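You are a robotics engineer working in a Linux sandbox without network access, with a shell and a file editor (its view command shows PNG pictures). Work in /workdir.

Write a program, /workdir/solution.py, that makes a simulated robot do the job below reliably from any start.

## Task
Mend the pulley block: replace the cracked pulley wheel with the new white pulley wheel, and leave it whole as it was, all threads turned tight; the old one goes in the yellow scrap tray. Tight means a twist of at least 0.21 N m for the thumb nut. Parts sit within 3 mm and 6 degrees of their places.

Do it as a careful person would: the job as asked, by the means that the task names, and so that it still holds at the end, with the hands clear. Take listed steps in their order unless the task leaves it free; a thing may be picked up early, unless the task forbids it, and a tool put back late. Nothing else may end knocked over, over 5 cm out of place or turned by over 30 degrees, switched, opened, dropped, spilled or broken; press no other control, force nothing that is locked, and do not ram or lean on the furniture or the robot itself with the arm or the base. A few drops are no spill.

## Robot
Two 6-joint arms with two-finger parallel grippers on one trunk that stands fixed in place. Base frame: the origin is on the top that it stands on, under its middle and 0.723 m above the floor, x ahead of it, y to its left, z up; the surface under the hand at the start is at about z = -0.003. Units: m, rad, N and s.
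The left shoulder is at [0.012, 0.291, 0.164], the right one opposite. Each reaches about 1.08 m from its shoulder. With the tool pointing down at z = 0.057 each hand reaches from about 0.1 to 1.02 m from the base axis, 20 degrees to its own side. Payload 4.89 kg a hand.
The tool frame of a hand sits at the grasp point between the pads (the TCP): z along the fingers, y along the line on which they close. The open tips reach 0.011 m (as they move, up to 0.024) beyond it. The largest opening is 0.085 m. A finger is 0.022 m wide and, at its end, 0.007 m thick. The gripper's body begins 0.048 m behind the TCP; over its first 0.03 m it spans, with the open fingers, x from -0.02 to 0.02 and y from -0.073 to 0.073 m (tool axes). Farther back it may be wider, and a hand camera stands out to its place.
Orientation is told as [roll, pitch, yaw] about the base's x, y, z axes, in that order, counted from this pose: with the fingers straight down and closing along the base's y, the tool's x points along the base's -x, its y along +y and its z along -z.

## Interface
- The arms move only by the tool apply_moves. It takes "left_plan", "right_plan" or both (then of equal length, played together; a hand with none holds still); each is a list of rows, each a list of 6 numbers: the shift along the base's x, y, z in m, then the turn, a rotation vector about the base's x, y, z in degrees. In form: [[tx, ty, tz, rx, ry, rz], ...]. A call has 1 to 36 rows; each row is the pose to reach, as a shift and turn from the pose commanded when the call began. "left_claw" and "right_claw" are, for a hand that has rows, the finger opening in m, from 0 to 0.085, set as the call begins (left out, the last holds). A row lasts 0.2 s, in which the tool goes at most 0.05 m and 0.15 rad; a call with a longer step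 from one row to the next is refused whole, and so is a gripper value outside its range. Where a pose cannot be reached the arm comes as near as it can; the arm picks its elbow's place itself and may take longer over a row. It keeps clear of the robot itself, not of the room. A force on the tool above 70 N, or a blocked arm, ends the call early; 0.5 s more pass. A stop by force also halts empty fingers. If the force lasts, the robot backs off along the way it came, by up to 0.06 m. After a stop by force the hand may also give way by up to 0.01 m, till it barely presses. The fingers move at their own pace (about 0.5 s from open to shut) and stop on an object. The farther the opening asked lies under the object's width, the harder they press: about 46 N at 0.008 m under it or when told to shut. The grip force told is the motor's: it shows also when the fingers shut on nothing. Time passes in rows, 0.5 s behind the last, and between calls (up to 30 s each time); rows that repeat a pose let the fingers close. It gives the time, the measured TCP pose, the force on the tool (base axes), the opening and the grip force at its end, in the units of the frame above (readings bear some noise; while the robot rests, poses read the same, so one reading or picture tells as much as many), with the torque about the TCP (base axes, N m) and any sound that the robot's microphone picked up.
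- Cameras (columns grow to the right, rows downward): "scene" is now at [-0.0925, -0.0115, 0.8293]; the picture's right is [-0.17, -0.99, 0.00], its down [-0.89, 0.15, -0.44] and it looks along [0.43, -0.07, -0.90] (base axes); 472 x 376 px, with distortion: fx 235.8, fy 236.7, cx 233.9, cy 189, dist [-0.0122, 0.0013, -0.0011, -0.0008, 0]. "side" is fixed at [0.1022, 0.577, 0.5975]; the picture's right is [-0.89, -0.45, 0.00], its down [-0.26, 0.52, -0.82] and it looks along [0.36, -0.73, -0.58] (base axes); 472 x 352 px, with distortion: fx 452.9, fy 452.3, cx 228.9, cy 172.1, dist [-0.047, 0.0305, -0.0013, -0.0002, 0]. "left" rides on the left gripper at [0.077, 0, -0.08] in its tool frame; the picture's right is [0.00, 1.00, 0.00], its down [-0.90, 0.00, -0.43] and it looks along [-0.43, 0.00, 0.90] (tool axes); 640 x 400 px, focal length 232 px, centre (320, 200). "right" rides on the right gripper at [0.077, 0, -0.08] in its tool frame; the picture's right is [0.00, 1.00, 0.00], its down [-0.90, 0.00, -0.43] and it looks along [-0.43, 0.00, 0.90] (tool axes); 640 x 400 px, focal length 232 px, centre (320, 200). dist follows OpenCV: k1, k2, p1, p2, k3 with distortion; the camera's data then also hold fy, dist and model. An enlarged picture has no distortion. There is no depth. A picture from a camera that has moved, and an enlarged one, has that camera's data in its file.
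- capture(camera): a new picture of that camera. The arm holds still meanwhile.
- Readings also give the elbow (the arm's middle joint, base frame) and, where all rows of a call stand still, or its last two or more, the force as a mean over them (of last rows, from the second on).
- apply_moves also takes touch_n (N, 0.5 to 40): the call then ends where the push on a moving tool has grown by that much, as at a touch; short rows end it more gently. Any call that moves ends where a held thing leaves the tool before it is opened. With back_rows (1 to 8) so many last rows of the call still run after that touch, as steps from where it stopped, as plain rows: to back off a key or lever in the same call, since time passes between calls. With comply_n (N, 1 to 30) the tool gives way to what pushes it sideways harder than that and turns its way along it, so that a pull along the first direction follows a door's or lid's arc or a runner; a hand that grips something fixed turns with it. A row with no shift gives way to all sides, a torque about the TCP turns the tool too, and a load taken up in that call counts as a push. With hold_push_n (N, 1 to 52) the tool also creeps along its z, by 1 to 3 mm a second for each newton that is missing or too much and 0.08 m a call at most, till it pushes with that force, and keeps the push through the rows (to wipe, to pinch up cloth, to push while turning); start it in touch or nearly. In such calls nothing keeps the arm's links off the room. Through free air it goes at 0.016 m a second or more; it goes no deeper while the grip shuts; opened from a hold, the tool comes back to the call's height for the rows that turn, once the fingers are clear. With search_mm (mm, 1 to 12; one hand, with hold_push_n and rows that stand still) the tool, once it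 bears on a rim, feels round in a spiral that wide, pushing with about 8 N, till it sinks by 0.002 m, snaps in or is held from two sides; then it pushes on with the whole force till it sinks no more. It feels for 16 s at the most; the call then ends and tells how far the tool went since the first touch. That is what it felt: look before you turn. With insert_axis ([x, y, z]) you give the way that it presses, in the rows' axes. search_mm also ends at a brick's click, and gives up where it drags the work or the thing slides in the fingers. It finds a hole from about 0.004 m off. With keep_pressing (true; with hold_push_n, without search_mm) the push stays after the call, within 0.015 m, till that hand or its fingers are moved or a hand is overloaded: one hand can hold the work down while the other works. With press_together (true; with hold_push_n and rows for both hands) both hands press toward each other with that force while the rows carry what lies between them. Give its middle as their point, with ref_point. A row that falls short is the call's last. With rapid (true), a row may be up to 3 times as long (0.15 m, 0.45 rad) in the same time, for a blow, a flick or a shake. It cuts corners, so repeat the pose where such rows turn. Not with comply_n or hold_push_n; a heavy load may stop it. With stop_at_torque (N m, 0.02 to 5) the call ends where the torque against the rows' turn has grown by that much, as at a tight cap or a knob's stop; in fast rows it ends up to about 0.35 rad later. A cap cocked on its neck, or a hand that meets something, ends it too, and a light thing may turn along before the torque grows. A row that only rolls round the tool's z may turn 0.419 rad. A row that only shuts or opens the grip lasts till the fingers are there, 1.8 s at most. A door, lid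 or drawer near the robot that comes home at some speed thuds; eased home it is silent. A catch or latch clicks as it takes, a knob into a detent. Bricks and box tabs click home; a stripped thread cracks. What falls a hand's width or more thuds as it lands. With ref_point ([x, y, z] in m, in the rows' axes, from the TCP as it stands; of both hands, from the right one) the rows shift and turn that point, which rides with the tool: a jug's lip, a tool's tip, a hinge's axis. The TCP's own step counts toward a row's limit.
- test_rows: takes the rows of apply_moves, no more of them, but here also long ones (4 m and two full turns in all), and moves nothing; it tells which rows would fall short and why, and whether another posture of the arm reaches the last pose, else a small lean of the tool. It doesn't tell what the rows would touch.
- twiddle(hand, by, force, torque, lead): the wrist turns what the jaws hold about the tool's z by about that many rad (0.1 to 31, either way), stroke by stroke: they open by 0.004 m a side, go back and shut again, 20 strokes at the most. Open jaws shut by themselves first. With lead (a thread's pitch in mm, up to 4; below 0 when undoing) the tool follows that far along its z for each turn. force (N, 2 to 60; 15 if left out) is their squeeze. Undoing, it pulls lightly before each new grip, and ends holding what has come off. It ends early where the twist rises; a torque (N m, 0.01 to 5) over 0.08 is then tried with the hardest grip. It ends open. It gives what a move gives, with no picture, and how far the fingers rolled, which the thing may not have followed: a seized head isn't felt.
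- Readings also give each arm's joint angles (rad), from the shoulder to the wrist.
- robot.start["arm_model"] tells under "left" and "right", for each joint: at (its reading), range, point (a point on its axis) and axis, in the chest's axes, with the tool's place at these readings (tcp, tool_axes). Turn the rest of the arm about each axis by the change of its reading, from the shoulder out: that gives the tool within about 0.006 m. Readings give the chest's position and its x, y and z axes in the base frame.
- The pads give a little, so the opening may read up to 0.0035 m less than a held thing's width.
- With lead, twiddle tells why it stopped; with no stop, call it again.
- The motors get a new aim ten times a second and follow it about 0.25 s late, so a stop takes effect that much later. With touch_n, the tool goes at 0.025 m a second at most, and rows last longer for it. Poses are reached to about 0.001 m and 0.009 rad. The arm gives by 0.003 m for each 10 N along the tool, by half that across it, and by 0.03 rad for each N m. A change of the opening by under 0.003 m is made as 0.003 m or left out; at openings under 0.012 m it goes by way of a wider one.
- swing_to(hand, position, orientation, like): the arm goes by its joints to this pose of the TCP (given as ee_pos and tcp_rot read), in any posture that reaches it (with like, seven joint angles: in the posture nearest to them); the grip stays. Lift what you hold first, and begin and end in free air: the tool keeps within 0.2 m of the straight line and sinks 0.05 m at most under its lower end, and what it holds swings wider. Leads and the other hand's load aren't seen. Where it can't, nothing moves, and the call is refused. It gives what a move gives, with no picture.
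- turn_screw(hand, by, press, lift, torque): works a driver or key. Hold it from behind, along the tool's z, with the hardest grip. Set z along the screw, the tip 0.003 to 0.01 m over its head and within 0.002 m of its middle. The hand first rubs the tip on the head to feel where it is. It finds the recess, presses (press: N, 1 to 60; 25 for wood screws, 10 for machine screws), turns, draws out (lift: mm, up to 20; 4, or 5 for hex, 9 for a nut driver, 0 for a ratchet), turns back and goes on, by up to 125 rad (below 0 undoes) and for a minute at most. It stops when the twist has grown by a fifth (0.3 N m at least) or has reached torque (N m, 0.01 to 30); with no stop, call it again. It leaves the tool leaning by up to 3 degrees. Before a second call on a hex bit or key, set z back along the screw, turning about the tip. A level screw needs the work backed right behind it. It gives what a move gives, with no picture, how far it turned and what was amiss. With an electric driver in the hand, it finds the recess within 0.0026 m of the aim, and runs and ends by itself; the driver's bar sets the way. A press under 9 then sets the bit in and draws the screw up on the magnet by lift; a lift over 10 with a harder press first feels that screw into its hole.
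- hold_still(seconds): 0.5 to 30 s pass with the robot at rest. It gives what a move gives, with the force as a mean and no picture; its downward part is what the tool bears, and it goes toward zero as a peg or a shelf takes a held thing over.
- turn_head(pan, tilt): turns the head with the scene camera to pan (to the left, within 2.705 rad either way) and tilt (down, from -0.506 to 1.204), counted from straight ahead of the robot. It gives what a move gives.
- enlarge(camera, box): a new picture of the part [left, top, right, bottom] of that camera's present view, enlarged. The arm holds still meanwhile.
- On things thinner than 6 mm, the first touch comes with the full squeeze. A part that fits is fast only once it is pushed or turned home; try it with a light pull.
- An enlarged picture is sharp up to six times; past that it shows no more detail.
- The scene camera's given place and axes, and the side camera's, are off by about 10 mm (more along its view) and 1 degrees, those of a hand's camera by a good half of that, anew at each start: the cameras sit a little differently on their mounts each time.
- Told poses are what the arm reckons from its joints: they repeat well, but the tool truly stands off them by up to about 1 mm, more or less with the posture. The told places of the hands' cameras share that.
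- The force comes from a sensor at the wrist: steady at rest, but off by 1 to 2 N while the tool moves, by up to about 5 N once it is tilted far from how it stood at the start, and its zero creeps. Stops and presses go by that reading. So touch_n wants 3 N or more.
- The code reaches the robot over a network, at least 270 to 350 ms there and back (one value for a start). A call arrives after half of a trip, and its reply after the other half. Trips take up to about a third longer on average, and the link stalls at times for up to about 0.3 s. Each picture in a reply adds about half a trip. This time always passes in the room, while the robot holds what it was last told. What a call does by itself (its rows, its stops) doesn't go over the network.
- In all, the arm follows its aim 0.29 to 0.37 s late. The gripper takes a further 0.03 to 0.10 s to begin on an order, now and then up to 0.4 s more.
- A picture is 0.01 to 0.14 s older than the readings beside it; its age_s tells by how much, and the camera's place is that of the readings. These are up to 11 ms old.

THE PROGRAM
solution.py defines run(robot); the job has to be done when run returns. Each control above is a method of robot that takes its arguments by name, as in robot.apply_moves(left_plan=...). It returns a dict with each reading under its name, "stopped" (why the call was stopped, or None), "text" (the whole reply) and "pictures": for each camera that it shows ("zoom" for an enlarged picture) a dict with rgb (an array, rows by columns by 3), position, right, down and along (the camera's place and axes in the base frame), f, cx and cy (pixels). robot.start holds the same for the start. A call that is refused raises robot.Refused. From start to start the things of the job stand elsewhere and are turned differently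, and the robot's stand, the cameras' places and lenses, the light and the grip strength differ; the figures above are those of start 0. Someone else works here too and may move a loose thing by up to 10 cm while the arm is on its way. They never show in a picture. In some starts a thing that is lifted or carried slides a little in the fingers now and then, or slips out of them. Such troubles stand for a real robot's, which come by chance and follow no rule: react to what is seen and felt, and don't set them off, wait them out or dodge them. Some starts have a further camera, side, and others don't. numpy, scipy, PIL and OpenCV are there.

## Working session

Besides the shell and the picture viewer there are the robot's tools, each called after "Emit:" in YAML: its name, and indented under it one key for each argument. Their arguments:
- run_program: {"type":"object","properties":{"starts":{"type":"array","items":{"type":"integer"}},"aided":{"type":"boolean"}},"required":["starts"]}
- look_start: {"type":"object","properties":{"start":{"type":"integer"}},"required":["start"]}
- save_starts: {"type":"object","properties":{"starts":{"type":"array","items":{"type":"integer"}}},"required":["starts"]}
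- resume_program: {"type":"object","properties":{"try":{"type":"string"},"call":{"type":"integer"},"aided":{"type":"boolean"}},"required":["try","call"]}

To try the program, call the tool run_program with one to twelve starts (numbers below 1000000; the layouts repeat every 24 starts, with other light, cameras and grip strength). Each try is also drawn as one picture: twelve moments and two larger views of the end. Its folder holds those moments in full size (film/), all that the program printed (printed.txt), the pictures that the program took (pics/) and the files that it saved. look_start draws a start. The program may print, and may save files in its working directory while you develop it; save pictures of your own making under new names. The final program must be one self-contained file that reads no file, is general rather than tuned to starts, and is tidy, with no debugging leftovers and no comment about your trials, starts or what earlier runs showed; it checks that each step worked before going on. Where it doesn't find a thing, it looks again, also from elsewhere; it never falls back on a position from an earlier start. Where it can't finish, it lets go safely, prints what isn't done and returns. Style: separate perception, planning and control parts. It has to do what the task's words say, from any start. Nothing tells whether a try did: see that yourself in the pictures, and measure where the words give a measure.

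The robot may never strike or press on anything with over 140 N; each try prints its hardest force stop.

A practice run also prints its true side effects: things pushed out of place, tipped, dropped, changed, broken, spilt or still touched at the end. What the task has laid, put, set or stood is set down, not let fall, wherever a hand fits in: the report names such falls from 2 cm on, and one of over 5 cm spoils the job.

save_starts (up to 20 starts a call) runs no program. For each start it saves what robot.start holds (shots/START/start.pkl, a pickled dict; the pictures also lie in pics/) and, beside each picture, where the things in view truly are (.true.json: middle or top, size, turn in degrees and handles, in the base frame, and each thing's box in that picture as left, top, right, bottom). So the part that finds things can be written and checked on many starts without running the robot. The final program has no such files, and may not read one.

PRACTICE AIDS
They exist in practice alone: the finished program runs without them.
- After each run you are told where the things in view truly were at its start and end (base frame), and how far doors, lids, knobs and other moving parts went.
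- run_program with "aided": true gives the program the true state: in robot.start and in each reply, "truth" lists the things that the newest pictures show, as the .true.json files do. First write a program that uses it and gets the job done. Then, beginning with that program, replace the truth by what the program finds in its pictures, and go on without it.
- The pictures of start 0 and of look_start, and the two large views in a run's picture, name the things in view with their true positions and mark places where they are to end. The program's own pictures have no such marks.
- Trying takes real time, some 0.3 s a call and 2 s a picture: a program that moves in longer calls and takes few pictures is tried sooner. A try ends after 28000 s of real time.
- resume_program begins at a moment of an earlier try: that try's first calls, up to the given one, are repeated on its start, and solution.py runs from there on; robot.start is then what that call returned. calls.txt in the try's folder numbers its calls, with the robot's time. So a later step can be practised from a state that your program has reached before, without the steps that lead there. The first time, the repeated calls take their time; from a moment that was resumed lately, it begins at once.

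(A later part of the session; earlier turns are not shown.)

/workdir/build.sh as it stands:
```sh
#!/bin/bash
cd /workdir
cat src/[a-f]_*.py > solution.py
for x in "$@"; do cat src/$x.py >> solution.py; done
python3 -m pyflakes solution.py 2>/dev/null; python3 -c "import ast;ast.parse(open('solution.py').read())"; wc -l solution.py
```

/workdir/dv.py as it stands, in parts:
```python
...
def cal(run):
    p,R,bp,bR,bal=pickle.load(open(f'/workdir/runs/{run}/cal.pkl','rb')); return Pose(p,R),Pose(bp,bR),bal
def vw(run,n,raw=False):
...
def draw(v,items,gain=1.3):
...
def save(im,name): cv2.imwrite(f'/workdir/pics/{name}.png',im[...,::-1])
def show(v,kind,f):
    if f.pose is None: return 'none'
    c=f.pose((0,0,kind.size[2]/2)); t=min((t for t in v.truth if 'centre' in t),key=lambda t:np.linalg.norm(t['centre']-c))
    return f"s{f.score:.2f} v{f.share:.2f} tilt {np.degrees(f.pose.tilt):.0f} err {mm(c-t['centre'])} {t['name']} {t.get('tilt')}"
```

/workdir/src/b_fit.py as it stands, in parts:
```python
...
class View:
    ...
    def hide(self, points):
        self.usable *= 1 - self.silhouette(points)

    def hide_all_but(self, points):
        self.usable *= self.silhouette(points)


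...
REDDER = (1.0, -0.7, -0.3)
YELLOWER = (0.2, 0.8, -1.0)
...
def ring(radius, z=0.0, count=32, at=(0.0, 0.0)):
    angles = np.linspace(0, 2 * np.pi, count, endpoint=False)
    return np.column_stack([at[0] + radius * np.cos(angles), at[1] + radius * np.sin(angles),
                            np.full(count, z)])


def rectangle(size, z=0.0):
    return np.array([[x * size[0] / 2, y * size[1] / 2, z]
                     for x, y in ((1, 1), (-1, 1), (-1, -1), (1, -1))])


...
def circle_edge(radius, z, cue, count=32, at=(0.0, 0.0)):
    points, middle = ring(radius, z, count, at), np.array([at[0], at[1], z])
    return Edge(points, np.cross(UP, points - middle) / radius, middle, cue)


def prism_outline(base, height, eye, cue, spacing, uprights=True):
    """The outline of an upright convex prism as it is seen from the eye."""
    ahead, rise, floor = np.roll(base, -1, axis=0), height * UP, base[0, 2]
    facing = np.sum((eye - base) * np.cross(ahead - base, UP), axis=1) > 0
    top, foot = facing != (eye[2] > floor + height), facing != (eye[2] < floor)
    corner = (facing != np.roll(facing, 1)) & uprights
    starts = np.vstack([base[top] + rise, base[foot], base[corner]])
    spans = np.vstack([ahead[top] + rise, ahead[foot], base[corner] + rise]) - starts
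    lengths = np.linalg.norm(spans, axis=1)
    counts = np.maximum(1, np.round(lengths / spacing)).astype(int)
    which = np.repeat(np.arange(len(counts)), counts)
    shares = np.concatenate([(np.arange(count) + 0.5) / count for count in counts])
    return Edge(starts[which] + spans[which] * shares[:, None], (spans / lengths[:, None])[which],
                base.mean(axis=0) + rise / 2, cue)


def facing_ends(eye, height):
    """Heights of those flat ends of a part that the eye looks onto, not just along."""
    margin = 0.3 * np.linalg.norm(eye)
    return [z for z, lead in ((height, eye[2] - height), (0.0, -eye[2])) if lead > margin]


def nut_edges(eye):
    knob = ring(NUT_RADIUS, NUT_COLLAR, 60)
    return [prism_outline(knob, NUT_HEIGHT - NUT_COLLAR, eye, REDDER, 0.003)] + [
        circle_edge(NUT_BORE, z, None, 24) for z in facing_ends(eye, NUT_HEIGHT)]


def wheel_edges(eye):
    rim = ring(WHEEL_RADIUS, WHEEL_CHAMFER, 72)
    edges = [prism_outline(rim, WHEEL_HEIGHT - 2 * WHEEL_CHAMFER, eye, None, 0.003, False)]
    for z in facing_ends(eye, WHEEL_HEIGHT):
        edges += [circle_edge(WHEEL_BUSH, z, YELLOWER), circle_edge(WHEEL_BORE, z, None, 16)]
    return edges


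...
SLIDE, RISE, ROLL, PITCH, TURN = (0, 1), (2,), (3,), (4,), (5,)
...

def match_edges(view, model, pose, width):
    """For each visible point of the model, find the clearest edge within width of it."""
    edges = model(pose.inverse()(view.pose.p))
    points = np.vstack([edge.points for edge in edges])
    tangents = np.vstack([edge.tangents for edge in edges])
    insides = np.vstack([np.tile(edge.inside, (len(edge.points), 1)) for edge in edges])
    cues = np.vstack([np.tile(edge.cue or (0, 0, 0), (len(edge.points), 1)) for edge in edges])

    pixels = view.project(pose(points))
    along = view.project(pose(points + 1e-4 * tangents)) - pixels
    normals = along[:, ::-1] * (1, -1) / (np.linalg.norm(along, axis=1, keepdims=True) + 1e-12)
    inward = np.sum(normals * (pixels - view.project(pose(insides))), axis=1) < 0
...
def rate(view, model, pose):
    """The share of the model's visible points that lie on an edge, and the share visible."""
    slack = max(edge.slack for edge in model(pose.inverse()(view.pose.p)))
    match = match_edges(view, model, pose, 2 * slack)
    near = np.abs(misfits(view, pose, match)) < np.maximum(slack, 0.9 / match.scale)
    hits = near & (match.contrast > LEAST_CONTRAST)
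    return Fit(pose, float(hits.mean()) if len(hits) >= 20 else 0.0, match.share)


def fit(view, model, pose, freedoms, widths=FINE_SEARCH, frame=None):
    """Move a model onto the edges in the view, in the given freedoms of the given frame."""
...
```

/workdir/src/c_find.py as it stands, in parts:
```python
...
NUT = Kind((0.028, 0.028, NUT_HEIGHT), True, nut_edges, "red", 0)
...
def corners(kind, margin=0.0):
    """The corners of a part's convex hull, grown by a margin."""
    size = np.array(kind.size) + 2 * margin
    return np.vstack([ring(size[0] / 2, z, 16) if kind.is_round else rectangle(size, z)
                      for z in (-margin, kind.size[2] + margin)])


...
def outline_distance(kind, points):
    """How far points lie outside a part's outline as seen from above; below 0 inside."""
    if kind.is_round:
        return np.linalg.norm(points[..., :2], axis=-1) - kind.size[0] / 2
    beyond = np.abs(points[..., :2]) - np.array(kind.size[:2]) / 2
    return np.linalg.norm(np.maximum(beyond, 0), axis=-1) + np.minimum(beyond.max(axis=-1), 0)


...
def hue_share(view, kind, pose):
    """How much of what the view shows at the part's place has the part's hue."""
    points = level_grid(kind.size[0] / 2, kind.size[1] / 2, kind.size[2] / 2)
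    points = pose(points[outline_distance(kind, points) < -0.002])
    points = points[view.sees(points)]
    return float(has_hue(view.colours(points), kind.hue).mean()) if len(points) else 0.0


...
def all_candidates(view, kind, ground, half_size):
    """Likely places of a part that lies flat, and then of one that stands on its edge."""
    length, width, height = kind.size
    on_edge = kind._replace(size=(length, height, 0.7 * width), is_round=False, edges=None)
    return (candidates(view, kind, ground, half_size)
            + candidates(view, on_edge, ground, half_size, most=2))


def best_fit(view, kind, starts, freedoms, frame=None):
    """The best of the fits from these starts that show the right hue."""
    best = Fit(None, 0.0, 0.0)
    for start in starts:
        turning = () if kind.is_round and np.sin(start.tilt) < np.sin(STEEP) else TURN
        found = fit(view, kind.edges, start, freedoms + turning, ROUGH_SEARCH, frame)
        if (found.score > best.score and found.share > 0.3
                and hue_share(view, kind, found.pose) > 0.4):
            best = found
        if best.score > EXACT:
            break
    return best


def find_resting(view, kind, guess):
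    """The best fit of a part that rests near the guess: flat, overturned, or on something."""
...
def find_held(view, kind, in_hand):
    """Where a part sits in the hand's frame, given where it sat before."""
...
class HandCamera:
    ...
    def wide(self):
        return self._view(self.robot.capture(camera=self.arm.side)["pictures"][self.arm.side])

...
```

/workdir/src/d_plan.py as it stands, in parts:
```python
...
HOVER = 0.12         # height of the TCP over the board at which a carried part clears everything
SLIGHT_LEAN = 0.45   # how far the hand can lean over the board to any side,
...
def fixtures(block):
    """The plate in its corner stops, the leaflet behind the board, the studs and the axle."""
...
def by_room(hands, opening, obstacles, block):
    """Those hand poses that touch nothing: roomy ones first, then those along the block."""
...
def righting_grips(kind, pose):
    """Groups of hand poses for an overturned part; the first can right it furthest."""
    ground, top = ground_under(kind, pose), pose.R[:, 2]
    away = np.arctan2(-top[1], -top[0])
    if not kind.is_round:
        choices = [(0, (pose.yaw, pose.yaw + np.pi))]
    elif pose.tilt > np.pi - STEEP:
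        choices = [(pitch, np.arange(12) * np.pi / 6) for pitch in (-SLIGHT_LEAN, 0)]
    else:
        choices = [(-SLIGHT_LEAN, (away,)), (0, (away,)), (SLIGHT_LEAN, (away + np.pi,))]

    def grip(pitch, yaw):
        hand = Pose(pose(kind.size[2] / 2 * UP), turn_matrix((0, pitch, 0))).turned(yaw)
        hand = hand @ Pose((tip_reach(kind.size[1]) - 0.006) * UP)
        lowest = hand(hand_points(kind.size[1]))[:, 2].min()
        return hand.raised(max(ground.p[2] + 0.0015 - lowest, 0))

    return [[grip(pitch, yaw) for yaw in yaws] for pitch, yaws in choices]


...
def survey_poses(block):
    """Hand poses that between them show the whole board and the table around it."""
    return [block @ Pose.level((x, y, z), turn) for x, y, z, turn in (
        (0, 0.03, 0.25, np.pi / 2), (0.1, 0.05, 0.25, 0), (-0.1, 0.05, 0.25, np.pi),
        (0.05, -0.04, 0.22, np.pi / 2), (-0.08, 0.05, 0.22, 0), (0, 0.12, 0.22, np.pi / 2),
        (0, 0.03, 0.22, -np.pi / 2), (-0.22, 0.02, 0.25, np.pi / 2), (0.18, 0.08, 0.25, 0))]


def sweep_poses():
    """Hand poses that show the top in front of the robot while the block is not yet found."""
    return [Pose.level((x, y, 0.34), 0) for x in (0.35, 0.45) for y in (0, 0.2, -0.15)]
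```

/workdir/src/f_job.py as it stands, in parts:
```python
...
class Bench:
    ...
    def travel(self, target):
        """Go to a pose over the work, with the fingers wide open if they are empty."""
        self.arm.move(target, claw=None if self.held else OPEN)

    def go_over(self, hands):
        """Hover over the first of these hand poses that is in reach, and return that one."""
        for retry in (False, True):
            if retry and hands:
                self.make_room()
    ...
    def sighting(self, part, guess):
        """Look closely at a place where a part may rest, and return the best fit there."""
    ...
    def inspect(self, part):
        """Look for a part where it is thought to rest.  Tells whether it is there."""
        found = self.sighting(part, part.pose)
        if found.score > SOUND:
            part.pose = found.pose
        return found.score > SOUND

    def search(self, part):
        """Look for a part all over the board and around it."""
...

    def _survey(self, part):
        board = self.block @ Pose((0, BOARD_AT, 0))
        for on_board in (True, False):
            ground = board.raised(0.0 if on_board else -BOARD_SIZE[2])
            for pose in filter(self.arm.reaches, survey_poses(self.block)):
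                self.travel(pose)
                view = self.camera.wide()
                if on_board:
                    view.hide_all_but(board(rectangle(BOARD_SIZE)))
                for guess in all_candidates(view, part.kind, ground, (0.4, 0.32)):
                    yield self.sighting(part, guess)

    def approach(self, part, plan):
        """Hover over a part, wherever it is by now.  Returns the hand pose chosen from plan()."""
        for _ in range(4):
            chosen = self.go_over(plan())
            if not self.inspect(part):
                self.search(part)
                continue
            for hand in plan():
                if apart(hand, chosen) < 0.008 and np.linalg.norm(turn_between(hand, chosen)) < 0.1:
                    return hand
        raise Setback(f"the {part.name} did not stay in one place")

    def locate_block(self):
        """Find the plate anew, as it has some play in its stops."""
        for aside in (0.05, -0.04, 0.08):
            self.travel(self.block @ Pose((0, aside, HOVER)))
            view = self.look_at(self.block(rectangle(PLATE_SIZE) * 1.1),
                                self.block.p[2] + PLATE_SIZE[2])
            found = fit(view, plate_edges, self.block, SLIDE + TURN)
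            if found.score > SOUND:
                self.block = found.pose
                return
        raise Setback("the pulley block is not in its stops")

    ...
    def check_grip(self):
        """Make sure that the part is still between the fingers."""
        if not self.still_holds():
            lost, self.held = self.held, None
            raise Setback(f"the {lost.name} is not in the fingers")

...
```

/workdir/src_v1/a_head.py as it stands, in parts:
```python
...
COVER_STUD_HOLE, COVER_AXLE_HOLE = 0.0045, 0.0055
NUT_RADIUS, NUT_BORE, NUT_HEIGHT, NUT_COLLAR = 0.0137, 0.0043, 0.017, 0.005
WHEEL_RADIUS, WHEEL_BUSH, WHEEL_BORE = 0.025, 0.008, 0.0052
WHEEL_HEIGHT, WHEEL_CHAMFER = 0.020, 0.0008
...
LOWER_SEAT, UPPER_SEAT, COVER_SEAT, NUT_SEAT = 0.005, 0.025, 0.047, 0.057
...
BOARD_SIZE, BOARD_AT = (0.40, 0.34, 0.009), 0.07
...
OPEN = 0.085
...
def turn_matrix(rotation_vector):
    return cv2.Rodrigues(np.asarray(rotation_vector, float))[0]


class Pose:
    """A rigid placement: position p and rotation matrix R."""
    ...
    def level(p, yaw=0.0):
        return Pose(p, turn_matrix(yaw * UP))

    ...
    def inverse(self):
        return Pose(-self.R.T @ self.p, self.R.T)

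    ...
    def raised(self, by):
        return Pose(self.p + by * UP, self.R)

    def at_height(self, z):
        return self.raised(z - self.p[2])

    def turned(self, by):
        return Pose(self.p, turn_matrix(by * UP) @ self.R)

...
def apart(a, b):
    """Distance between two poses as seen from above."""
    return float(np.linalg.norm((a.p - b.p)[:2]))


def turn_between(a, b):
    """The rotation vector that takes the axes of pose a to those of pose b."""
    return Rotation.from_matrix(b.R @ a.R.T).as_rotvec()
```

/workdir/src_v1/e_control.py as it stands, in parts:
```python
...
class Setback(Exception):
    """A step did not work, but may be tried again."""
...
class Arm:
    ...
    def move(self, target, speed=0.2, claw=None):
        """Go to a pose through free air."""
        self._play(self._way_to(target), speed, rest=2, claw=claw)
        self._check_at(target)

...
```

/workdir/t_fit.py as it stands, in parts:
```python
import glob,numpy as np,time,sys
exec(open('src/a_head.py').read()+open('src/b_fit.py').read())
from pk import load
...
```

```bash
cd /workdir && f() { sed 's/stopped in row \([0-9]*\) (left hand): the \(.\{12\}\).*/STOP/; s/pulley //; s/thumb //; s/F \[.*\] Mz [-0-9.]* //; s/best_fit //' | cut -c1-${1:-140}; }; sed -n '/FAULT left/,$p' runs/014_start20/log.txt | awk '/ mv /{ if ($0 ~ /touch_n/) print; next} {print}' | grep -v "STEP back" | sed -n '8,42p' | f 135
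```

```text
[351 661s] red 0.028 n1 f2 None s0.00 v0.00 
[351 661s] red 0.028 n13 f2 None s0.00 v0.00 
[351 661s] red 0.028 n5 f5 None s0.00 v0.00 
[352 661s] red 0.028 n3 f2 (329.0 -75.1 -0.9 y-84.7 t0.0) s0.81 v0.73 err -1.0 1.9 -0.4 nut tilt 180
[355 667s] red 0.028 n2 f2 (331.2 -78.2 -0.9 y-84.7 t0.0) s0.74 v1.00 err 1.2 -1.2 -0.4 nut tilt 180
[355 667s] red 0.028 n26 f2 (330.3 -76.5 16.1 y0.0 t180.0) s0.95 v1.00 err 0.3 0.5 -0.4 nut tilt 180
[358 671s] red 0.028 n2 f2 (330.2 -76.8 16.1 y0.0 t180.0) s0.97 v1.00 err 0.2 0.2 -0.4 nut tilt 180
[360 678s]   mv  20 -0.1 -0.1 -92.3 [0.3, -0.3, -0.0] {'touch_n': 4.0} -> 329.5 -84.8 26.5 [-0.004, -0.456, 1.574] w 0.0399 0.0 
[361 678s] red 0.028 n2 f2 (330.1 -76.9 16.1 y0.0 t180.0) s0.86 v1.00 err 0.1 0.1 -0.4 nut tilt 180
[365 686s] STEP mount left nut
[366 686s] red 0.028 n6 f3 (330.7 -76.7 109.2 y11.7 t179.8) s0.82 v0.72 err -0.3 0.3 -0.3 nut tilt 180
[366 686s] red 0.028 n30 f4 (330.7 -76.6 109.2 y115.0 t179.5) s0.83 v0.72 err -0.3 0.4 -0.3 nut tilt 180
[366 686s] find_held (2.6 -0.3 -12.3 y-0.0 t154.2)
[366 686s] SETBACK in mount the left nut sits askew in the fingers
[368 690s] STEP park left nut
[369 690s] red 0.028 n6 f3 (330.7 -76.7 109.2 y10.2 t179.8) s0.82 v0.71 err -0.3 0.3 -0.3 nut tilt 180
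[369 690s] red 0.028 n30 f4 (330.7 -76.6 109.2 y119.7 t179.6) s0.85 v0.71 err -0.3 0.4 -0.3 nut tilt 180
[369 690s] find_held (2.6 -0.3 -12.3 y-0.0 t154.2)
[372 698s] is_bare True
[373 698s] red 0.028 n6 f3 (425.5 46.5 82.7 y-84.2 t102.4) s0.38 v1.00 err -2.1 16.7 -26.1 nut tilt 103
[373 698s] red 0.028 n30 f4 (428.1 36.4 99.8 y-72.3 t136.0) s0.70 v0.80 err -0.1 4.2 -13.3 nut tilt 103
[373 698s] find_held (2.6 -0.3 -12.3 y-0.0 t154.2)
[374 703s]   mv  18 -0.5 -0.3 -82.7 [-0.2, 0.2, 0.0] {'touch_n': 4.0} -> 427.1 20.8 36.2 [0.002, 0.897, -1.476] w 0.0269 42.7 
[375 706s]   mv  12 0.9 0.5 -16.1 [0.2, 0.1, -0.1] {'touch_n': 4.0} -> 428.5 21.1 26.3 [0.002, 0.895, -1.477] w 0.026 40.3 ["STOP
[376 706s] red 0.028 n6 f3 (427.5 40.3 -10.8 y-85.2 t102.8) s0.60 v0.95 err -0.3 11.5 -27.6 nut tilt 103
[376 706s] red 0.028 n30 f4 (427.8 37.9 11.2 y-44.7 t149.5) s0.63 v0.76 err -0.4 5.0 -11.2 nut tilt 103
[376 706s] find_held (2.6 -0.3 -12.3 y-0.0 t154.2)
[380 712s] red 0.028 n2 f2 (427.1 38.8 -0.8 y-84.8 t0.0) s0.28 v1.00 err -0.9 4.8 -4.3 nut tilt 90
[380 712s] red 0.028 n26 f2 (426.2 46.8 13.2 y6.4 t90.0) s0.85 v1.00 err -0.8 4.4 1.2 nut tilt 90
[380 712s] SETBACK in park the left nut does not lie flat
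[384 719s] STEP take left nut
[387 725s] red 0.028 n2 f2 (426.2 46.4 13.2 y6.9 t90.0) s0.80 v1.00 err -0.7 3.9 1.2 nut tilt 90
[389 732s]   mv  19 -0.4 0.2 -89.5 [-0.1, -0.4, 0.3] {'touch_n': 4.0} -> 427.2 29.9 30.1 [-0.002, -0.452, 1.696] w 0.0396 0.0 
[390 732s] red 0.028 n2 f2 None s0.00 v0.00 
[390 732s] red 0.028 n26 f2 (425.3 51.3 13.2 y-175.9 t90.0) s0.42 v1.00 err -3.4 25.7 1.2 nut tilt 90
```

```bash
cd /workdir && f() { sed 's/pulley //; s/thumb //; s/F \[.*\] Mz [-0-9.]* //; s/best_fit //' | cut -c1-${1:-140}; }; sed -n '/FAULT/,$p' runs/014_start23/log.txt | grep -v " mv \|None" | sed -n '6,12p' | f 170; echo;  sed -n '/FAULT left/,$p' runs/014_start14/log.txt | grep -v " mv \|None" | sed -n '7,12p' | f 200; cat > t8.py <<'EOF'
from dv import *
run='014_start20'
ims=[cv2.resize(np.clip(vw(run,n).raw*1.3,0,255).astype(np.uint8),(480,300)) for n in (358,373,380,390)]
save(np.vstack([np.hstack(ims[:2]),np.hstack(ims[2:])]),'x')
EOF
python3 t8.py
```

```text
[158 306s] red 0.028 n26 f2 (342.6 -52.1 17.9 y129.2 t90.0) s0.68 v0.32 err 22.2 -4.8 -12.1 distance sleeve tilt 0
[159 306s] red 0.028 n26 f2 (359.6 -38.2 17.9 y-50.8 t90.0) s0.68 v0.32 err 26.0 -1.6 -12.1 distance sleeve tilt 0
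[160 306s] red 0.028 n26 f2 (342.6 -52.1 17.9 y128.8 t90.0) s0.68 v0.32 err 22.2 -4.8 -12.1 distance sleeve tilt 0
[162 306s] red 0.028 n26 f2 (342.6 -52.1 17.9 y129.1 t90.0) s0.68 v0.32 err 22.2 -4.8 -12.1 distance sleeve tilt 0
[185 334s] red 0.028 n3 f2 (369.0 -35.3 3.9 y-86.6 t0.0) s0.38 v0.52 err 42.0 6.7 -17.6 distance sleeve tilt 0
[185 334s] red 0.028 n39 f2 (378.8 -31.1 17.9 y-65.4 t90.0) s0.79 v0.37 err 44.1 7.3 -12.1 distance sleeve tilt 0
[185 334s] red 0.028 n20 f5 (342.8 -56.2 48.9 y-86.6 t1.9) s0.92 v0.40 err 7.5 4.0 -12.6 nut tilt 0

[355 659s] red 0.028 n26 f2 (461.5 -150.2 22.7 y110.7 t90.0) s0.93 v1.00 err -0.5 0.8 1.7 nut tilt 90
[355 659s] SETBACK in take the hand has no room at a place it has to reach
[355 659s] STEP back_off
[359 667s] STEP take left nut
[359 667s] SETBACK in take the hand has no room at a place it has to reach
[359 667s] STEP back_off
```

View /workdir/pics/x.png

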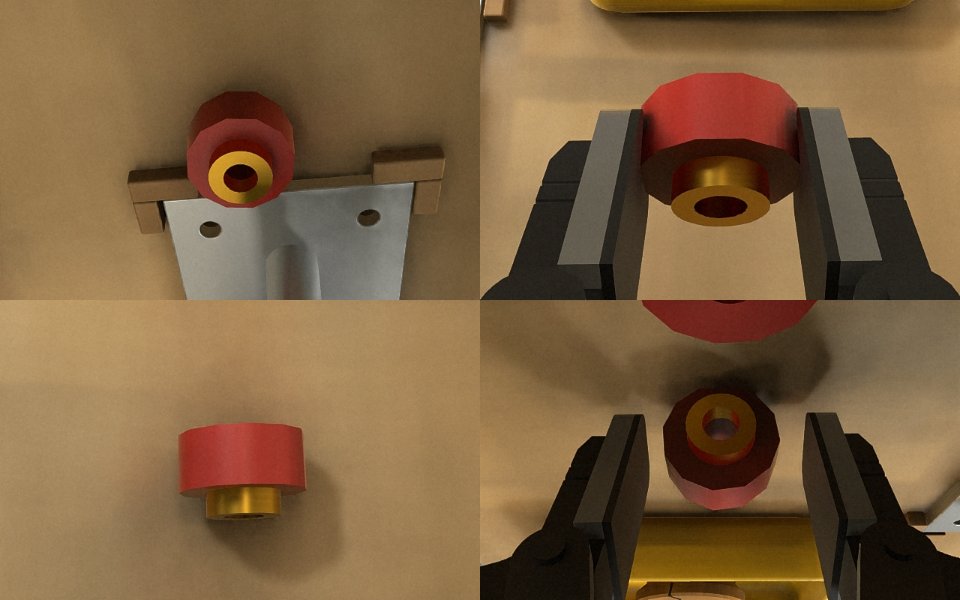

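```bash
cd /workdir && python3 - <<'EOF'
def sub(f,a,b):
    s=open(f).read(); assert s.count(a)==1,(f,a); open(f,'w').write(s.replace(a,b))
def between(f,a,b,new):
    s=open(f).read(); i=s.index(a); j=s.index(b,i); open(f,'w').write(s[:i]+new+s[j:])
A='src/a_head.py';B='src/b_fit.py'; C='src/c_find.py'; D='src/d_plan.py'; F='src/f_job.py'
sub(A,'''NUT_RADIUS, NUT_BORE, NUT_HEIGHT, NUT_COLLAR = 0.0137, 0.0043, 0.017, 0.005
''','''NUT_RADIUS, NUT_BORE, NUT_HEIGHT = 0.0137, 0.0043, 0.017
COLLAR_RADIUS, COLLAR_HEIGHT = 0.008, 0.005
''')
between(B,'def nut_edges(','def wheel_edges(','''def nut_edges(eye):
    knob = ring(NUT_RADIUS, COLLAR_HEIGHT, 60)
    edges = [prism_outline(knob, NUT_HEIGHT - COLLAR_HEIGHT, eye, REDDER, 0.003)]
    ends = facing_ends(eye, NUT_HEIGHT)
    if NUT_HEIGHT not in ends:
        collar = circle_edge(COLLAR_RADIUS, 0.0, YELLOWER, 40)
        shown = (collar.points @ eye > 0) | bool(ends)
        edges.append(collar._replace(points=collar.points[shown], tangents=collar.tangents[shown]))
    return edges + [circle_edge(NUT_BORE, z, None, 24) for z in ends]


''')
sub(D,'NUT_COLLAR','COLLAR_HEIGHT')
sub(B,'''    shares = np.concatenate([(np.arange(count) + 0.5) / count for count in counts])
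''','''    shares = np.array([(index + 0.5) / count for count in counts for index in range(count)])
''')
sub(B,'''    edges = model(pose.inverse()(view.pose.p))
    points = np.vstack''','''    edges = edges_seen(view, model, pose)
    points = np.vstack''')
sub(B,'max(edge.slack for edge in model(pose.inverse()(view.pose.p)))','max(edge.slack for edge in edges_seen(view, model, pose))')
sub(B,'''def match_edges(''','''def edges_seen(view, model, pose):
    """The edges that a part at this pose shows to the camera, which is kept outside it."""
    eye = pose.inverse()(view.pose.p) + 1e-9
    return model(eye * max(1.0, 0.095 / np.linalg.norm(eye)))


def match_edges(''')
sub(D,'''        choices = [(-SLIGHT_LEAN, (away,)), (0, (away,)), (SLIGHT_LEAN, (away + np.pi,))]
''','''        choices = [(pitch, away + np.array(turns) * np.pi) for turns in ([0], [1], [0.5, -0.5])
                   for pitch in (-SLIGHT_LEAN, 0, SLIGHT_LEAN)]
''')
sub(D,'''def sweep_poses(''','''def search_areas(block):
    """Levels on which a loose part may lie, with their sizes: board, block and table."""
    board = block @ Pose((0, BOARD_AT, 0))
    return [(board, BOARD_SIZE), (block.raised(NUT_SEAT), (0.26, 0.14)),
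            (board.raised(-BOARD_SIZE[2]), (0.8, 0.64))]


def sweep_poses(''')
between(F,'    def _survey(self','    def locate_block(','''    def _survey(self, part):
        for ground, size in search_areas(self.block):
            for pose in filter(self.arm.reaches, survey_poses(self.block)):
                self.travel(pose)
                view = self.camera.wide()
                view.hide_all_but(ground(rectangle(size)))
                for guess in all_candidates(view, part.kind, ground, 0.55 * np.array(size[:2])):
                    found = self.sighting(part, guess)
                    if found.share > 0.55:
                        yield found

    def approach(self, part, plan):
        """Hover over a part, wherever it is by now.  Returns the hand pose chosen from plan()."""
        for _ in range(4):
            chosen = self.go_over(plan() or overhead_poses(part.pose, self.block))
            if not self.inspect(part):
                self.search(part)
                continue
            for hand in plan():
                if apart(hand, chosen) < 0.008 and np.linalg.norm(turn_between(hand, chosen)) < 0.1:
                    return hand
        raise Setback(f"the hand found no way to the {part.name}")

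''')
sub(D,'''def search_areas(''','''def overhead_poses(pose, block):
    """Hand poses that look straight down on a place."""
    hands = [Pose(pose.p, block.R).at_height(block.p[2] + HOVER).turned(turn)
             for turn in np.arange(4) * np.pi / 2]
    return by_room(hands, OPEN, fixtures(block), block)


def search_areas(''')
sub(F,'''        self.arm.move(target, claw=None if self.held else OPEN)
''','''        try:
            self.arm.move(target, claw=None if self.held else OPEN)
        finally:
            if self.held:
                self.check_grip()
''')
EOF
cat > t8.py <<'EOF'
from dv import *
run='014_start20'; _,block,_=cal(run)
for n,g in ((352,(.329,-.075)),(355,(.329,-.075)),(358,(.329,-.075)),(361,(.329,-.075)),(380,(.427,.039)),(387,(.427,.039)),(390,(.427,.039))):
    v=vw(run,n); v.hide(Pose.level((0.433,-0.022,block.p[2]))(corners(NUT,.001))); f=find_resting(v,NUT,Pose.level((*g,block.p[2]))); print(n,show(v,NUT,f), np.round(f.pose.R[:,2],2))
ih=Pose((0.0026,-0.0003,-0.0123),turn_matrix((0,-np.radians(154.2),0)))
for n in (366,373,376):
    v=vw(run,n); p=find_held(v,NUT,ih); print(n,rate(v,nut_edges,v.hand@ih).score,show(v,NUT,rate(v,nut_edges,v.hand@p)))
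EOF
python3 t8.py
```

```text
352 s0.86 v1.00 tilt 180 err [-0.   0.1 -0.4] thumb nut 180 [ 0. -0. -1.]
355 s0.95 v1.00 tilt 180 err [ 0.3  0.5 -0.4] thumb nut 180 [ 0. -0. -1.]
358 s0.93 v1.00 tilt 180 err [ 0.3  0.2 -0.4] thumb nut 180 [ 0. -0. -1.]
361 s0.86 v1.00 tilt 180 err [ 0.1  0.1 -0.4] thumb nut 180 [ 0. -0. -1.]
380 s0.74 v1.00 tilt 90 err [-0.3 -0.6  1.1] thumb nut 90 [-0.11  0.99  0.  ]
387 s0.78 v1.00 tilt 90 err [-0.7  4.   1.1] thumb nut 90 [ 0.12 -0.99  0.  ]Traceback (most recent call last):
  File "/workdir/t8.py", line 4, in <module>
    v=vw(run,n); v.hide(Pose.level((0.433,-0.022,block.p[2]))(corners(NUT,.001))); f=find_resting(v,NUT,Pose.level((*g,block.p[2]))); print(n,show(v,NUT,f), np.round(f.pose.R[:,2],2))
                                                                                                                                                                      ^^^^^^^^
AttributeError: 'NoneType' object has no attribute 'R'
```

```bash
cd /workdir && cat > t8.py <<'EOF'
from dv import *
run='014_start20'; _,block,_=cal(run)
v=vw(run,380); f=find_resting(v,NUT,Pose.level((.427,.039,block.p[2]))); P=f.pose.raised(-0.001)
ims=[]
for n in (380,387,390):
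    v=vw(run,n); f=fit(v,nut_edges,P,SLIDE+TURN); print(f.score,hue_share(v,NUT,f.pose)); ims.append(cv2.resize(draw(v,[(nut_edges,f.pose)])[150:650,400:880],(320,333),interpolation=cv2.INTER_AREA))
save(np.hstack(ims),'x')
EOF
python3 t8.py
```

```text
0.7045454545454546 1.0
0.9090909090909091 0.21739130434782608
0.9848484848484849 0.21739130434782608
```

View /workdir/pics/x.png

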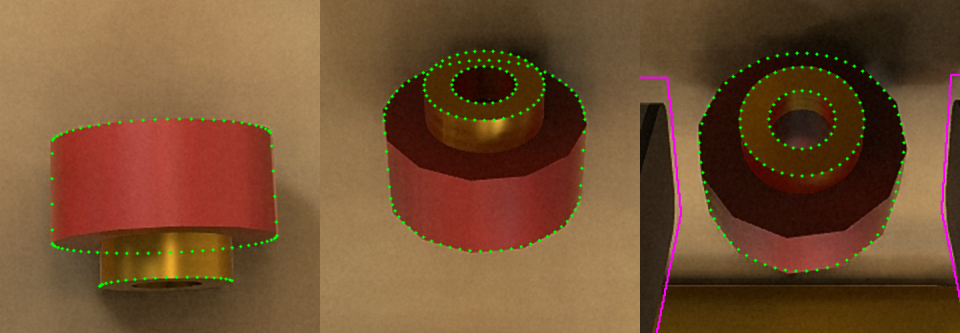

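```bash
cd /workdir && python3 - <<'EOF'
def sub(f,a,b):
    s=open(f).read(); assert s.count(a)==1,(f,a); open(f,'w').write(s.replace(a,b))
B='src/b_fit.py'; C='src/c_find.py'
sub(B,'| bool(ends)','| (eye[2] < 0)')
sub(C,'''    """How much of what the view shows at the part's place has the part's hue."""''','''    """How much of what the view shows just inside the part's outline has the part's hue."""''')
sub(C,'''    points = pose(points[outline_distance(kind, points) < -0.002])
''','''    depth = -outline_distance(kind, points)
    points = pose(points[(depth > 0.0015) & (depth < 0.16 * kind.size[1])])
''')
EOF
cat > t8.py <<'EOF'
from dv import *
run='014_start20'; _,block,_=cal(run)
for n,g in ((352,(.329,-.075)),(361,(.329,-.075)),(380,(.427,.039)),(387,(.427,.039)),(390,(.427,.039))):
    v=vw(run,n); v.hide(Pose.level((0.433,-0.022,block.p[2]))(corners(NUT,.001))); f=find_resting(v,NUT,Pose.level((*g,block.p[2]))); print(n,show(v,NUT,f), np.round(f.pose.R[:,2],2), hue_share(v,NUT,f.pose))
ih=Pose((0.0026,-0.0003,-0.0123),turn_matrix((0,-np.radians(154.2),0)))
for n in (366,373,376):
    v=vw(run,n); p=find_held(v,NUT,ih); print(n,rate(v,nut_edges,v.hand@ih).score,show(v,NUT,rate(v,nut_edges,v.hand@p)))
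EOF
python3 t8.py; ./build.sh z_dev z_fault
```

```text
352 s0.86 v1.00 tilt 180 err [-0.   0.1 -0.4] thumb nut 180 [ 0. -0. -1.] 0.7083333333333334
361 s0.86 v1.00 tilt 180 err [ 0.1  0.1 -0.4] thumb nut 180 [ 0. -0. -1.] 0.5
380 s0.81 v1.00 tilt 84 err [-0.5  0.5  0.8] thumb nut 90 [-0.11  0.99  0.11] 1.0
387 s0.94 v1.00 tilt 90 err [-0.1 -0.9  1.1] thumb nut 90 [-0.12  0.99  0.  ] 0.5
390 s0.86 v1.00 tilt 90 err [-0.4  3.7  1.1] thumb nut 90 [ 0.11 -0.99  0.  ] 0.4166666666666667
366 0.8773584905660378 s0.88 v0.80 tilt 180 err [-0.1  0.1 -0.1] thumb nut 180
373 0.8380952380952381 s0.84 v0.80 tilt 102 err [-0.3 -0.1  0.3] thumb nut 103
376 0.8446601941747572 s0.84 v0.78 tilt 103 err [-0.3  0.3 -0.3] thumb nut 103
1702 solution.py
```

Emit:
run_program:
  starts: [0,14,20,23]
  aided: true

```text
start 0: the program ran to its end; ended at 1088 s after 683 calls; force stops 0; side effects: none; picture: runs/015_start0/film.png
truly, at the start (base frame, m): pulley wheel middle [0.226, -0.085, 0.016], turned 133.0 degrees; pulley wheel middle [0.311, -0.055, 0.041], turned -90.0 degrees; pulley cover middle [0.311, -0.055, 0.058], turned -90.0 degrees; distance sleeve middle [0.311, 0.007, 0.032], turned -90.0 degrees; thumb nut middle [0.311, 0.007, 0.072], turned -90.0 degrees; thumb nut middle [0.311, -0.117, 0.072], turned -90.0 degrees; cracked pulley wheel middle [0.311, -0.055, 0.021], turned -90.0 degrees; yellow scrap tray top [0.441, 0.08, 0.01], turned -90.0 degrees; pulley block leaflet middle [0.65, -0.054, 0.13], turned -90.0 degrees; orange sock middle [0.547, -0.381, 0.016], its own corners (two of the hem, then the upper outer ends) [[0.464, -0.421, 0.007], [0.562, -0.406, 0.023], [0.544, -0.392, 0.003], [0.556, -0.337, 0.003]], the middle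 of its top edge [0.553, -0.329, 0.027], 38% lying open; scrap tray middle [0.441, 0.08, 0.019], turned -90.0 degrees; sock tray middle [0.531, -0.38, 0.01], turned -90.0 degrees; napkin middle [0.583, 0.283, 0.014], its own corners [[0.617, 0.254, 0.003], [0.521, 0.241, -0.002], [0.519, 0.327, 0.041], [0.624, 0.28, -0.002]], 25% lying open; orange sock middle [0.308, -0.408, 0.026], its own corners (two of the hem, then the upper outer ends) [[0.276, -0.458, 0.007], [0.341, -0.371, 0.005], [0.305, -0.35, 0.003], [0.359, -0.374, 0.012]], the middle of its top edge [0.334, -0.442, 0.029], 28% lying open; face cloth middle [0.44, 0.29, 0.021], its own corners [[0.461, 0.238, 0.026], [0.406, 0.287, 0.0], [0.427, 0.227, 0.003], [0.546, 0.301, 0.0]], 24% lying open; linen tray middle [0.311, -0.405, 0.01], turned -90.0 degrees
truly, at the end (base frame, m): pulley wheel middle [0.31, -0.054, 0.021], turned -167.0 degrees; pulley wheel middle [0.31, -0.054, 0.041], turned 78.0 degrees; pulley cover middle [0.318, -0.096, 0.027], turned -6.0 degrees; distance sleeve middle [0.31, 0.008, 0.032], turned -99.0 degrees; distance sleeve middle [0.31, -0.116, 0.032], turned -113.0 degrees; thumb nut middle [0.436, -0.051, 0.015], turned 40.0 degrees; thumb nut middle [0.431, -0.115, 0.015], turned 99.0 degrees; cracked pulley wheel middle [0.44, 0.08, 0.02], turned 85.0 degrees; yellow scrap tray top [0.441, 0.08, 0.01], turned -90.0 degrees; pulley plate middle [0.31, -0.054, 0.042], turned -90.0 degrees; pulley block board middle [0.381, -0.055, 0.005], turned -90.0 degrees; scrap tray middle [0.441, 0.08, 0.019], turned -90.0 degrees; orange sock middle [0.547, -0.381, 0.016], its own corners (two of the hem, then the upper outer ends) [[0.464, -0.421, 0.007], [0.562, -0.406,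 0.023], [0.544, -0.392, 0.003], [0.556, -0.337, 0.003]], the middle of its top edge [0.553, -0.329, 0.027], 38% lying open; sock tray middle [0.531, -0.38, 0.01], turned -90.0 degrees; orange sock middle [0.308, -0.408, 0.026], its own corners (two of the hem, then the upper outer ends) [[0.276, -0.458, 0.007], [0.341, -0.371, 0.005], [0.305, -0.35, 0.003], [0.359, -0.374, 0.012]], the middle of its top edge [0.334, -0.442, 0.029], 28% lying open; pulley block leaflet middle [0.651, -0.054, 0.13], turned -90.0 degrees
Trying again: the right thumb nut is not in the fingers.
Trying again: the cover is not in the fingers.
Trying again: the wheel is not in the fingers.
Trying again: the cracked wheel is not in the fingers.
Trying again: the fingers met something on their way to the cracked wheel.
Trying again: the cover is not in the fingers.
Trying again: the hand found no way to the cover.
Trying again: the hand found no way to the cover.
Trying again: the hand found no way to the cover.
Trying again: the hand found no way to the cover.
Trying again: the hand found no way to the cover.
Trying again: the hand found no way to the cover.
Trying again: the hand found no way to the cover.
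Trying again: the hand found no way to the cover.
Stopped, because the hand found no way to the cover. Not done: fit the cover, tighten the thumb nuts, check the scrap tray.
sim 1087.9 real 1155

start 14: the program ran to its end; ended at 1334 s after 824 calls; force stops 0; side effects: block high is still touched; picture: runs/015_start14/film.png
truly, at the start (base frame, m): pulley wheel middle [0.282, 0.06, 0.018], turned 96.0 degrees; pulley wheel middle [0.282, -0.09, 0.043], turned -90.0 degrees; pulley cover middle [0.282, -0.09, 0.06], turned -90.0 degrees; distance sleeve middle [0.282, -0.028, 0.034], turned -90.0 degrees; thumb nut middle [0.282, -0.028, 0.074], turned -90.0 degrees; thumb nut middle [0.281, -0.152, 0.074], turned -90.0 degrees; cracked pulley wheel middle [0.282, -0.09, 0.023], turned -90.0 degrees; yellow scrap tray top [0.413, 0.044, 0.012], turned -90.0 degrees; orange sock middle [0.516, -0.418, 0.018], its own corners (two of the hem, then the upper outer ends) [[0.432, -0.457, 0.009], [0.53, -0.443, 0.026], [0.512, -0.428, 0.005], [0.525, -0.374, 0.005]], the middle of its top edge [0.522, -0.366, 0.03], 38% lying open; sock tray middle [0.499, -0.416, 0.012], turned -90.0 degrees; scrap tray middle [0.413, 0.044, 0.021], turned -90.0 degrees; face cloth middle [0.413, 0.254, 0.023], its own corners [[0.435, 0.202, 0.028], [0.38, 0.251, 0.002], [0.4, 0.191, 0.005], [0.519, 0.264, 0.002]], 24% lying open; pulley block leaflet middle [0.621, -0.092, 0.132], turned -90.0 degrees; napkin middle [0.556, 0.246, 0.016], its own corners [[0.59, 0.217, 0.005], [0.494, 0.204, 0.0], [0.493, 0.29, 0.043], [0.598, 0.243, 0.0]], 25% lying open; tea towel middle [0.256, 0.246, 0.018], its own corners [[0.278, 0.292, 0.032], [0.22, 0.27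, 0.0], [0.152, 0.181, 0.016], [0.322, 0.162, 0.0]], 22% lying open; pulley block board middle [0.352, -0.09, 0.007], turned -90.0 degrees
truly, at the end (base frame, m): pulley wheel middle [0.282, -0.089, 0.023], turned -16.0 degrees; pulley wheel middle [0.475, -0.046, 0.035], turned 30.0 degrees; pulley cover middle [0.363, -0.233, 0.013], turned -1.0 degrees; distance sleeve middle [0.283, -0.027, 0.034], turned -81.0 degrees; distance sleeve middle [0.281, -0.151, 0.034], turned -91.0 degrees; thumb nut middle [0.443, -0.129, 0.017], turned -33.0 degrees; thumb nut middle [0.399, -0.152, 0.017], turned -158.0 degrees; cracked pulley wheel middle [0.402, 0.064, 0.022], turned -147.0 degrees; yellow scrap tray top [0.404, 0.065, 0.012], turned -154.0 degrees; scrap tray middle [0.404, 0.065, 0.021], turned -154.0 degrees; pulley block board middle [0.352, -0.09, 0.007], turned -90.0 degrees; pulley block leaflet middle [0.623, -0.092, 0.132], turned -90.0 degrees; pulley plate middle [0.282, -0.089, 0.044], turned -91.0 degrees; face cloth middle [0.413, 0.254, 0.023], its own corners [[0.435, 0.202, 0.028], [0.38, 0.251, 0.002], [0.4, 0.191, 0.005], [0.519, 0.264, 0.002]], 24% lying open; napkin middle [0.556, 0.246, 0.016], its own corners [[0.59, 0.217, 0.005], [0.494, 0.204, 0.0], [0.493, 0.29, 0.043], [0.598, 0.243, 0.0]], 25% lying open; orange sock middle [0.516, -0.418, 0.018], its own corners (two of the hem, then the upper outer ends) [[0.432, -0.457, 0.009], [0.53, -0.443, 0.026], [0.512, -0.428, 0.005], [0.525, -0.374, 0.005]], the middle of its top edge [0.522, -0.366, 0.03], 38% lying open
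Trying again: the left thumb nut is not in the fingers.
Trying again: the right thumb nut is not in the fingers.
Trying again: the right thumb nut is not in the fingers.
Trying again: the right thumb nut does not lie flat.
Trying again: the cracked wheel is not in the fingers.
Trying again: the cracked wheel has moved.
Trying again: the cracked wheel has moved.
Trying again: the cracked wheel has moved.
Trying again: the cracked wheel sits askew in the fingers.
Trying again: the cracked wheel found no footing.
Trying again: the cracked wheel does not lie flat.
Trying again: the cracked wheel sits askew in the fingers.
Trying again: the new wheel is not in the fingers.
Trying again: the fingers met something on their way to the wheel.
Trying again: the fingers met something on their way to the wheel.
Trying again: the wheel is not in the fingers.
Trying again: the wheel sits askew in the fingers.
Trying again: the wheel found no footing.
Trying again: the wheel found no footing.
Trying again: the wheel found no footing.
Trying again: the wheel found no footing.
Trying again: the wheel found no footing.
Stopped, because the wheel found no footing. Not done: fit the wheels, fit the cover, tighten the thumb nuts, check the scrap tray.
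The hand could not be taken clear, because the wheel found no footing.
sim 1332.9 real 1452

start 20: the program ran to its end; ended at 963 s after 520 calls; force stops 0; side effects: none; picture: runs/015_start20/film.png
truly, at the start (base frame, m): pulley wheel middle [0.208, 0.071, 0.009], turned -143.0 degrees; pulley wheel middle [0.31, 0.027, 0.034], turned -85.0 degrees; pulley cover middle [0.31, 0.027, 0.051], turned -85.0 degrees; distance sleeve middle [0.304, 0.088, 0.025], turned -85.0 degrees; distance sleeve middle [0.315, -0.035, 0.025], turned -85.0 degrees; thumb nut middle [0.304, 0.088, 0.065], turned -85.0 degrees; thumb nut middle [0.315, -0.035, 0.065], turned -85.0 degrees; cracked pulley wheel middle [0.31, 0.027, 0.014], turned -85.0 degrees; yellow scrap tray top [0.427, 0.173, 0.003], turned -85.0 degrees; orange sock middle [0.575, -0.276, 0.009], its own corners (two of the hem, then the upper outer ends) [[0.496, -0.324, 0.0], [0.592, -0.3, 0.016], [0.573, -0.287, -0.004], [0.58, -0.232, -0.004]], the middle of its top edge [0.576, -0.224, 0.02], 38% lying open; napkin middle [0.549, 0.388, 0.007], its own corners [[0.586, 0.363, -0.004], [0.491, 0.34, -0.009], [0.481, 0.426, 0.034], [0.591, 0.389, -0.009]], 25% lying open; sock tray middle [0.559, -0.277, 0.003], turned -85.0 degrees; pulley block leaflet middle [0.648, 0.058, 0.123], turned -85.0 degrees; face cloth middle [0.406, 0.382, 0.014], its own corners [[0.432, 0.332, 0.019], [0.373, 0.375, -0.007], [0.399, 0.318, -0.004], [0.51, 0.402, -0.007]], 24% lying open; scrap tray middle [0.427, 0.173, 0.012], turned -85.0 degrees; orange sock middle [0.34, -0.326, 0.019], its own corners (two of the hem, then the upper outer ends) [[0.313, -0.378, 0.0], [0.369, -0.285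, -0.002], [0.331, -0.268, -0.004], [0.387, -0.287, 0.004]], the middle of its top edge [0.369, -0.357, 0.022], 28% lying open
truly, at the end (base frame, m): pulley wheel middle [0.309, 0.026, 0.014], turned -84.0 degrees; pulley wheel middle [0.309, 0.026, 0.034], turned -40.0 degrees; pulley cover middle [0.309, 0.027, 0.051], turned -84.0 degrees; distance sleeve middle [0.303, 0.088, 0.025], turned -85.0 degrees; distance sleeve middle [0.315, -0.035, 0.025], turned -85.0 degrees; thumb nut middle [0.438, -0.082, 0.01], turned -114.0 degrees; thumb nut middle [0.433, -0.022, 0.008], turned 28.0 degrees; cracked pulley wheel middle [0.427, 0.172, 0.013], turned -85.0 degrees; yellow scrap tray top [0.427, 0.173, 0.003], turned -85.0 degrees; pulley block board middle [0.379, 0.033, -0.002], turned -85.0 degrees; pulley plate middle [0.309, 0.027, 0.035], turned -85.0 degrees; pulley block leaflet middle [0.648, 0.058, 0.123], turned -85.0 degrees; orange sock middle [0.575, -0.276, 0.009], its own corners (two of the hem, then the upper outer ends) [[0.496, -0.324, 0.0], [0.592, -0.3, 0.016], [0.573, -0.287, -0.004], [0.58, -0.232, -0.004]], the middle of its top edge [0.576, -0.224, 0.02], 38% lying open; sock tray middle [0.559, -0.277, 0.003], turned -85.0 degrees; orange sock middle [0.34, -0.326, 0.019], its own corners (two of the hem, then the upper outer ends) [[0.313, -0.378, 0.0], [0.369, -0.285, -0.002], [0.331, -0.268, -0.004], [0.387, -0.287, 0.004]], the middle of its top edge [0.369, -0.357, 0.022], 28% lying open; linen tray middle [0.342, -0.322, 0.003], turned -85.0 degrees
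Trying again: the cover is not in the fingers.
Trying again: the new wheel is not in the fingers.
Trying again: the cover sits askew in the fingers.
Trying again: the left thumb nut is not in the fingers.
Trying again: the left thumb nut sits askew in the fingers.
Trying again: the left thumb nut does not lie flat.
Trying again: the left thumb nut sits askew in the fingers.
Trying again: the left thumb nut does not lie flat.
Trying again: the left thumb nut has moved.
Trying again: the left thumb nut has moved.
Trying again: the left thumb nut has moved.
Trying again: the left thumb nut has moved.
Stopped, because the left thumb nut has moved. Not done: tighten the thumb nuts, check the scrap tray.
sim 963.2 real 1042

start 23: the program ran to its end; ended at 1038 s after 584 calls; force stops 0; side effects: none; picture: runs/015_start23/film.png
truly, at the start (base frame, m): pulley wheel middle [0.373, -0.271, 0.014], turned -9.0 degrees; pulley wheel middle [0.33, -0.103, 0.039], turned -87.0 degrees; pulley cover middle [0.33, -0.103, 0.056], turned -87.0 degrees; distance sleeve middle [0.326, -0.041, 0.03], turned -87.0 degrees; thumb nut middle [0.326, -0.041, 0.069], turned -87.0 degrees; thumb nut middle [0.333, -0.165, 0.069], turned -87.0 degrees; cracked pulley wheel middle [0.33, -0.103, 0.019], turned -87.0 degrees; yellow scrap tray top [0.452, 0.04, 0.008], turned -87.0 degrees; orange sock middle [0.584, -0.415, 0.014], its own corners (two of the hem, then the upper outer ends) [[0.504, -0.46, 0.005], [0.6, -0.439, 0.021], [0.582, -0.426, 0.001], [0.591, -0.37, 0.0]], the middle of its top edge [0.587, -0.362, 0.025], 38% lying open; sock tray middle [0.568, -0.414, 0.008], turned -87.0 degrees; orange sock middle [0.347, -0.456, 0.024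], its own corners (two of the hem, then the upper outer ends) [[0.318, -0.507, 0.005], [0.378, -0.417, 0.003], [0.341, -0.398, 0.001], [0.396, -0.419, 0.009]], the middle of its top edge [0.375, -0.488, 0.027], 28% lying open; pulley block leaflet middle [0.669, -0.083, 0.128], turned -87.0 degrees; linen tray middle [0.35, -0.452, 0.008], turned -87.0 degrees; scrap tray middle [0.452, 0.04, 0.017], turned -87.0 degrees; napkin middle [0.582, 0.25, 0.012], its own corners [[0.618, 0.223, 0.0], [0.523, 0.204, -0.004], [0.516, 0.29, 0.039], [0.624, 0.249, -0.004]], 25% lying open; face cloth middle [0.439, 0.249, 0.019], its own corners [[0.463, 0.198, 0.023], [0.405, 0.244, -0.002], [0.43, 0.186, 0.001], [0.544, 0.266, -0.002]], 24% lying open
truly, at the end (base frame, m): pulley wheel middle [0.325, -0.102, 0.019], turned -11.0 degrees; pulley wheel middle [0.513, -0.092, 0.014], turned 3.0 degrees; pulley cover middle [0.472, -0.214, 0.009], turned 3.0 degrees; distance sleeve middle [0.321, -0.039, 0.03], turned -85.0 degrees; distance sleeve middle [0.328, -0.164, 0.03], turned -87.0 degrees; thumb nut middle [0.442, -0.096, 0.013], turned 14.0 degrees; thumb nut middle [0.457, -0.147, 0.013], turned 118.0 degrees; cracked pulley wheel middle [0.446, 0.039, 0.018], turned -85.0 degrees; yellow scrap tray top [0.446, 0.04, 0.008], turned -87.0 degrees; pulley plate middle [0.325, -0.102, 0.04], turned -87.0 degrees; pulley block board middle [0.394, -0.098, 0.003], turned -87.0 degrees; scrap tray middle [0.446, 0.04, 0.017], turned -87.0 degrees; orange sock middle [0.347, -0.456, 0.024], its own corners (two of the hem, then the upper outer ends) [[0.318, -0.507, 0.005], [0.378, -0.417, 0.003], [0.341, -0.398, 0.001], [0.396, -0.419, 0.009]], the middle of its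 top edge [0.375, -0.488, 0.027], 28% lying open; orange sock middle [0.584, -0.415, 0.014], its own corners (two of the hem, then the upper outer ends) [[0.504, -0.46, 0.005], [0.6, -0.439, 0.021], [0.582, -0.426, 0.001], [0.591, -0.37, 0.0]], the middle of its top edge [0.587, -0.362, 0.025], 38% lying open; sock tray middle [0.568, -0.414, 0.008], turned -87.0 degrees; pulley block leaflet middle [0.669, -0.083, 0.128], turned -87.0 degrees
Trying again: the right thumb nut is not in the fingers.
Trying again: the right thumb nut does not lie flat.
Trying again: the right thumb nut does not lie flat.
Trying again: the cover is not in the fingers.
Trying again: the cracked wheel is not in the fingers.
Trying again: the new wheel has moved.
Trying again: the new wheel sits askew in the fingers.
Trying again: the new wheel is not in the fingers.
Trying again: the new wheel is not on its seat.
Trying again: the new wheel is not on its seat.
Trying again: the new wheel is not on its seat.
Trying again: the new wheel is not on its seat.
Trying again: the new wheel has moved.
Trying again: the new wheel has moved.
Stopped, because the new wheel is not on its seat. Not done: fit the wheels, fit the cover, tighten the thumb nuts, check the scrap tray.
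sim 1037.6 real 1181
```

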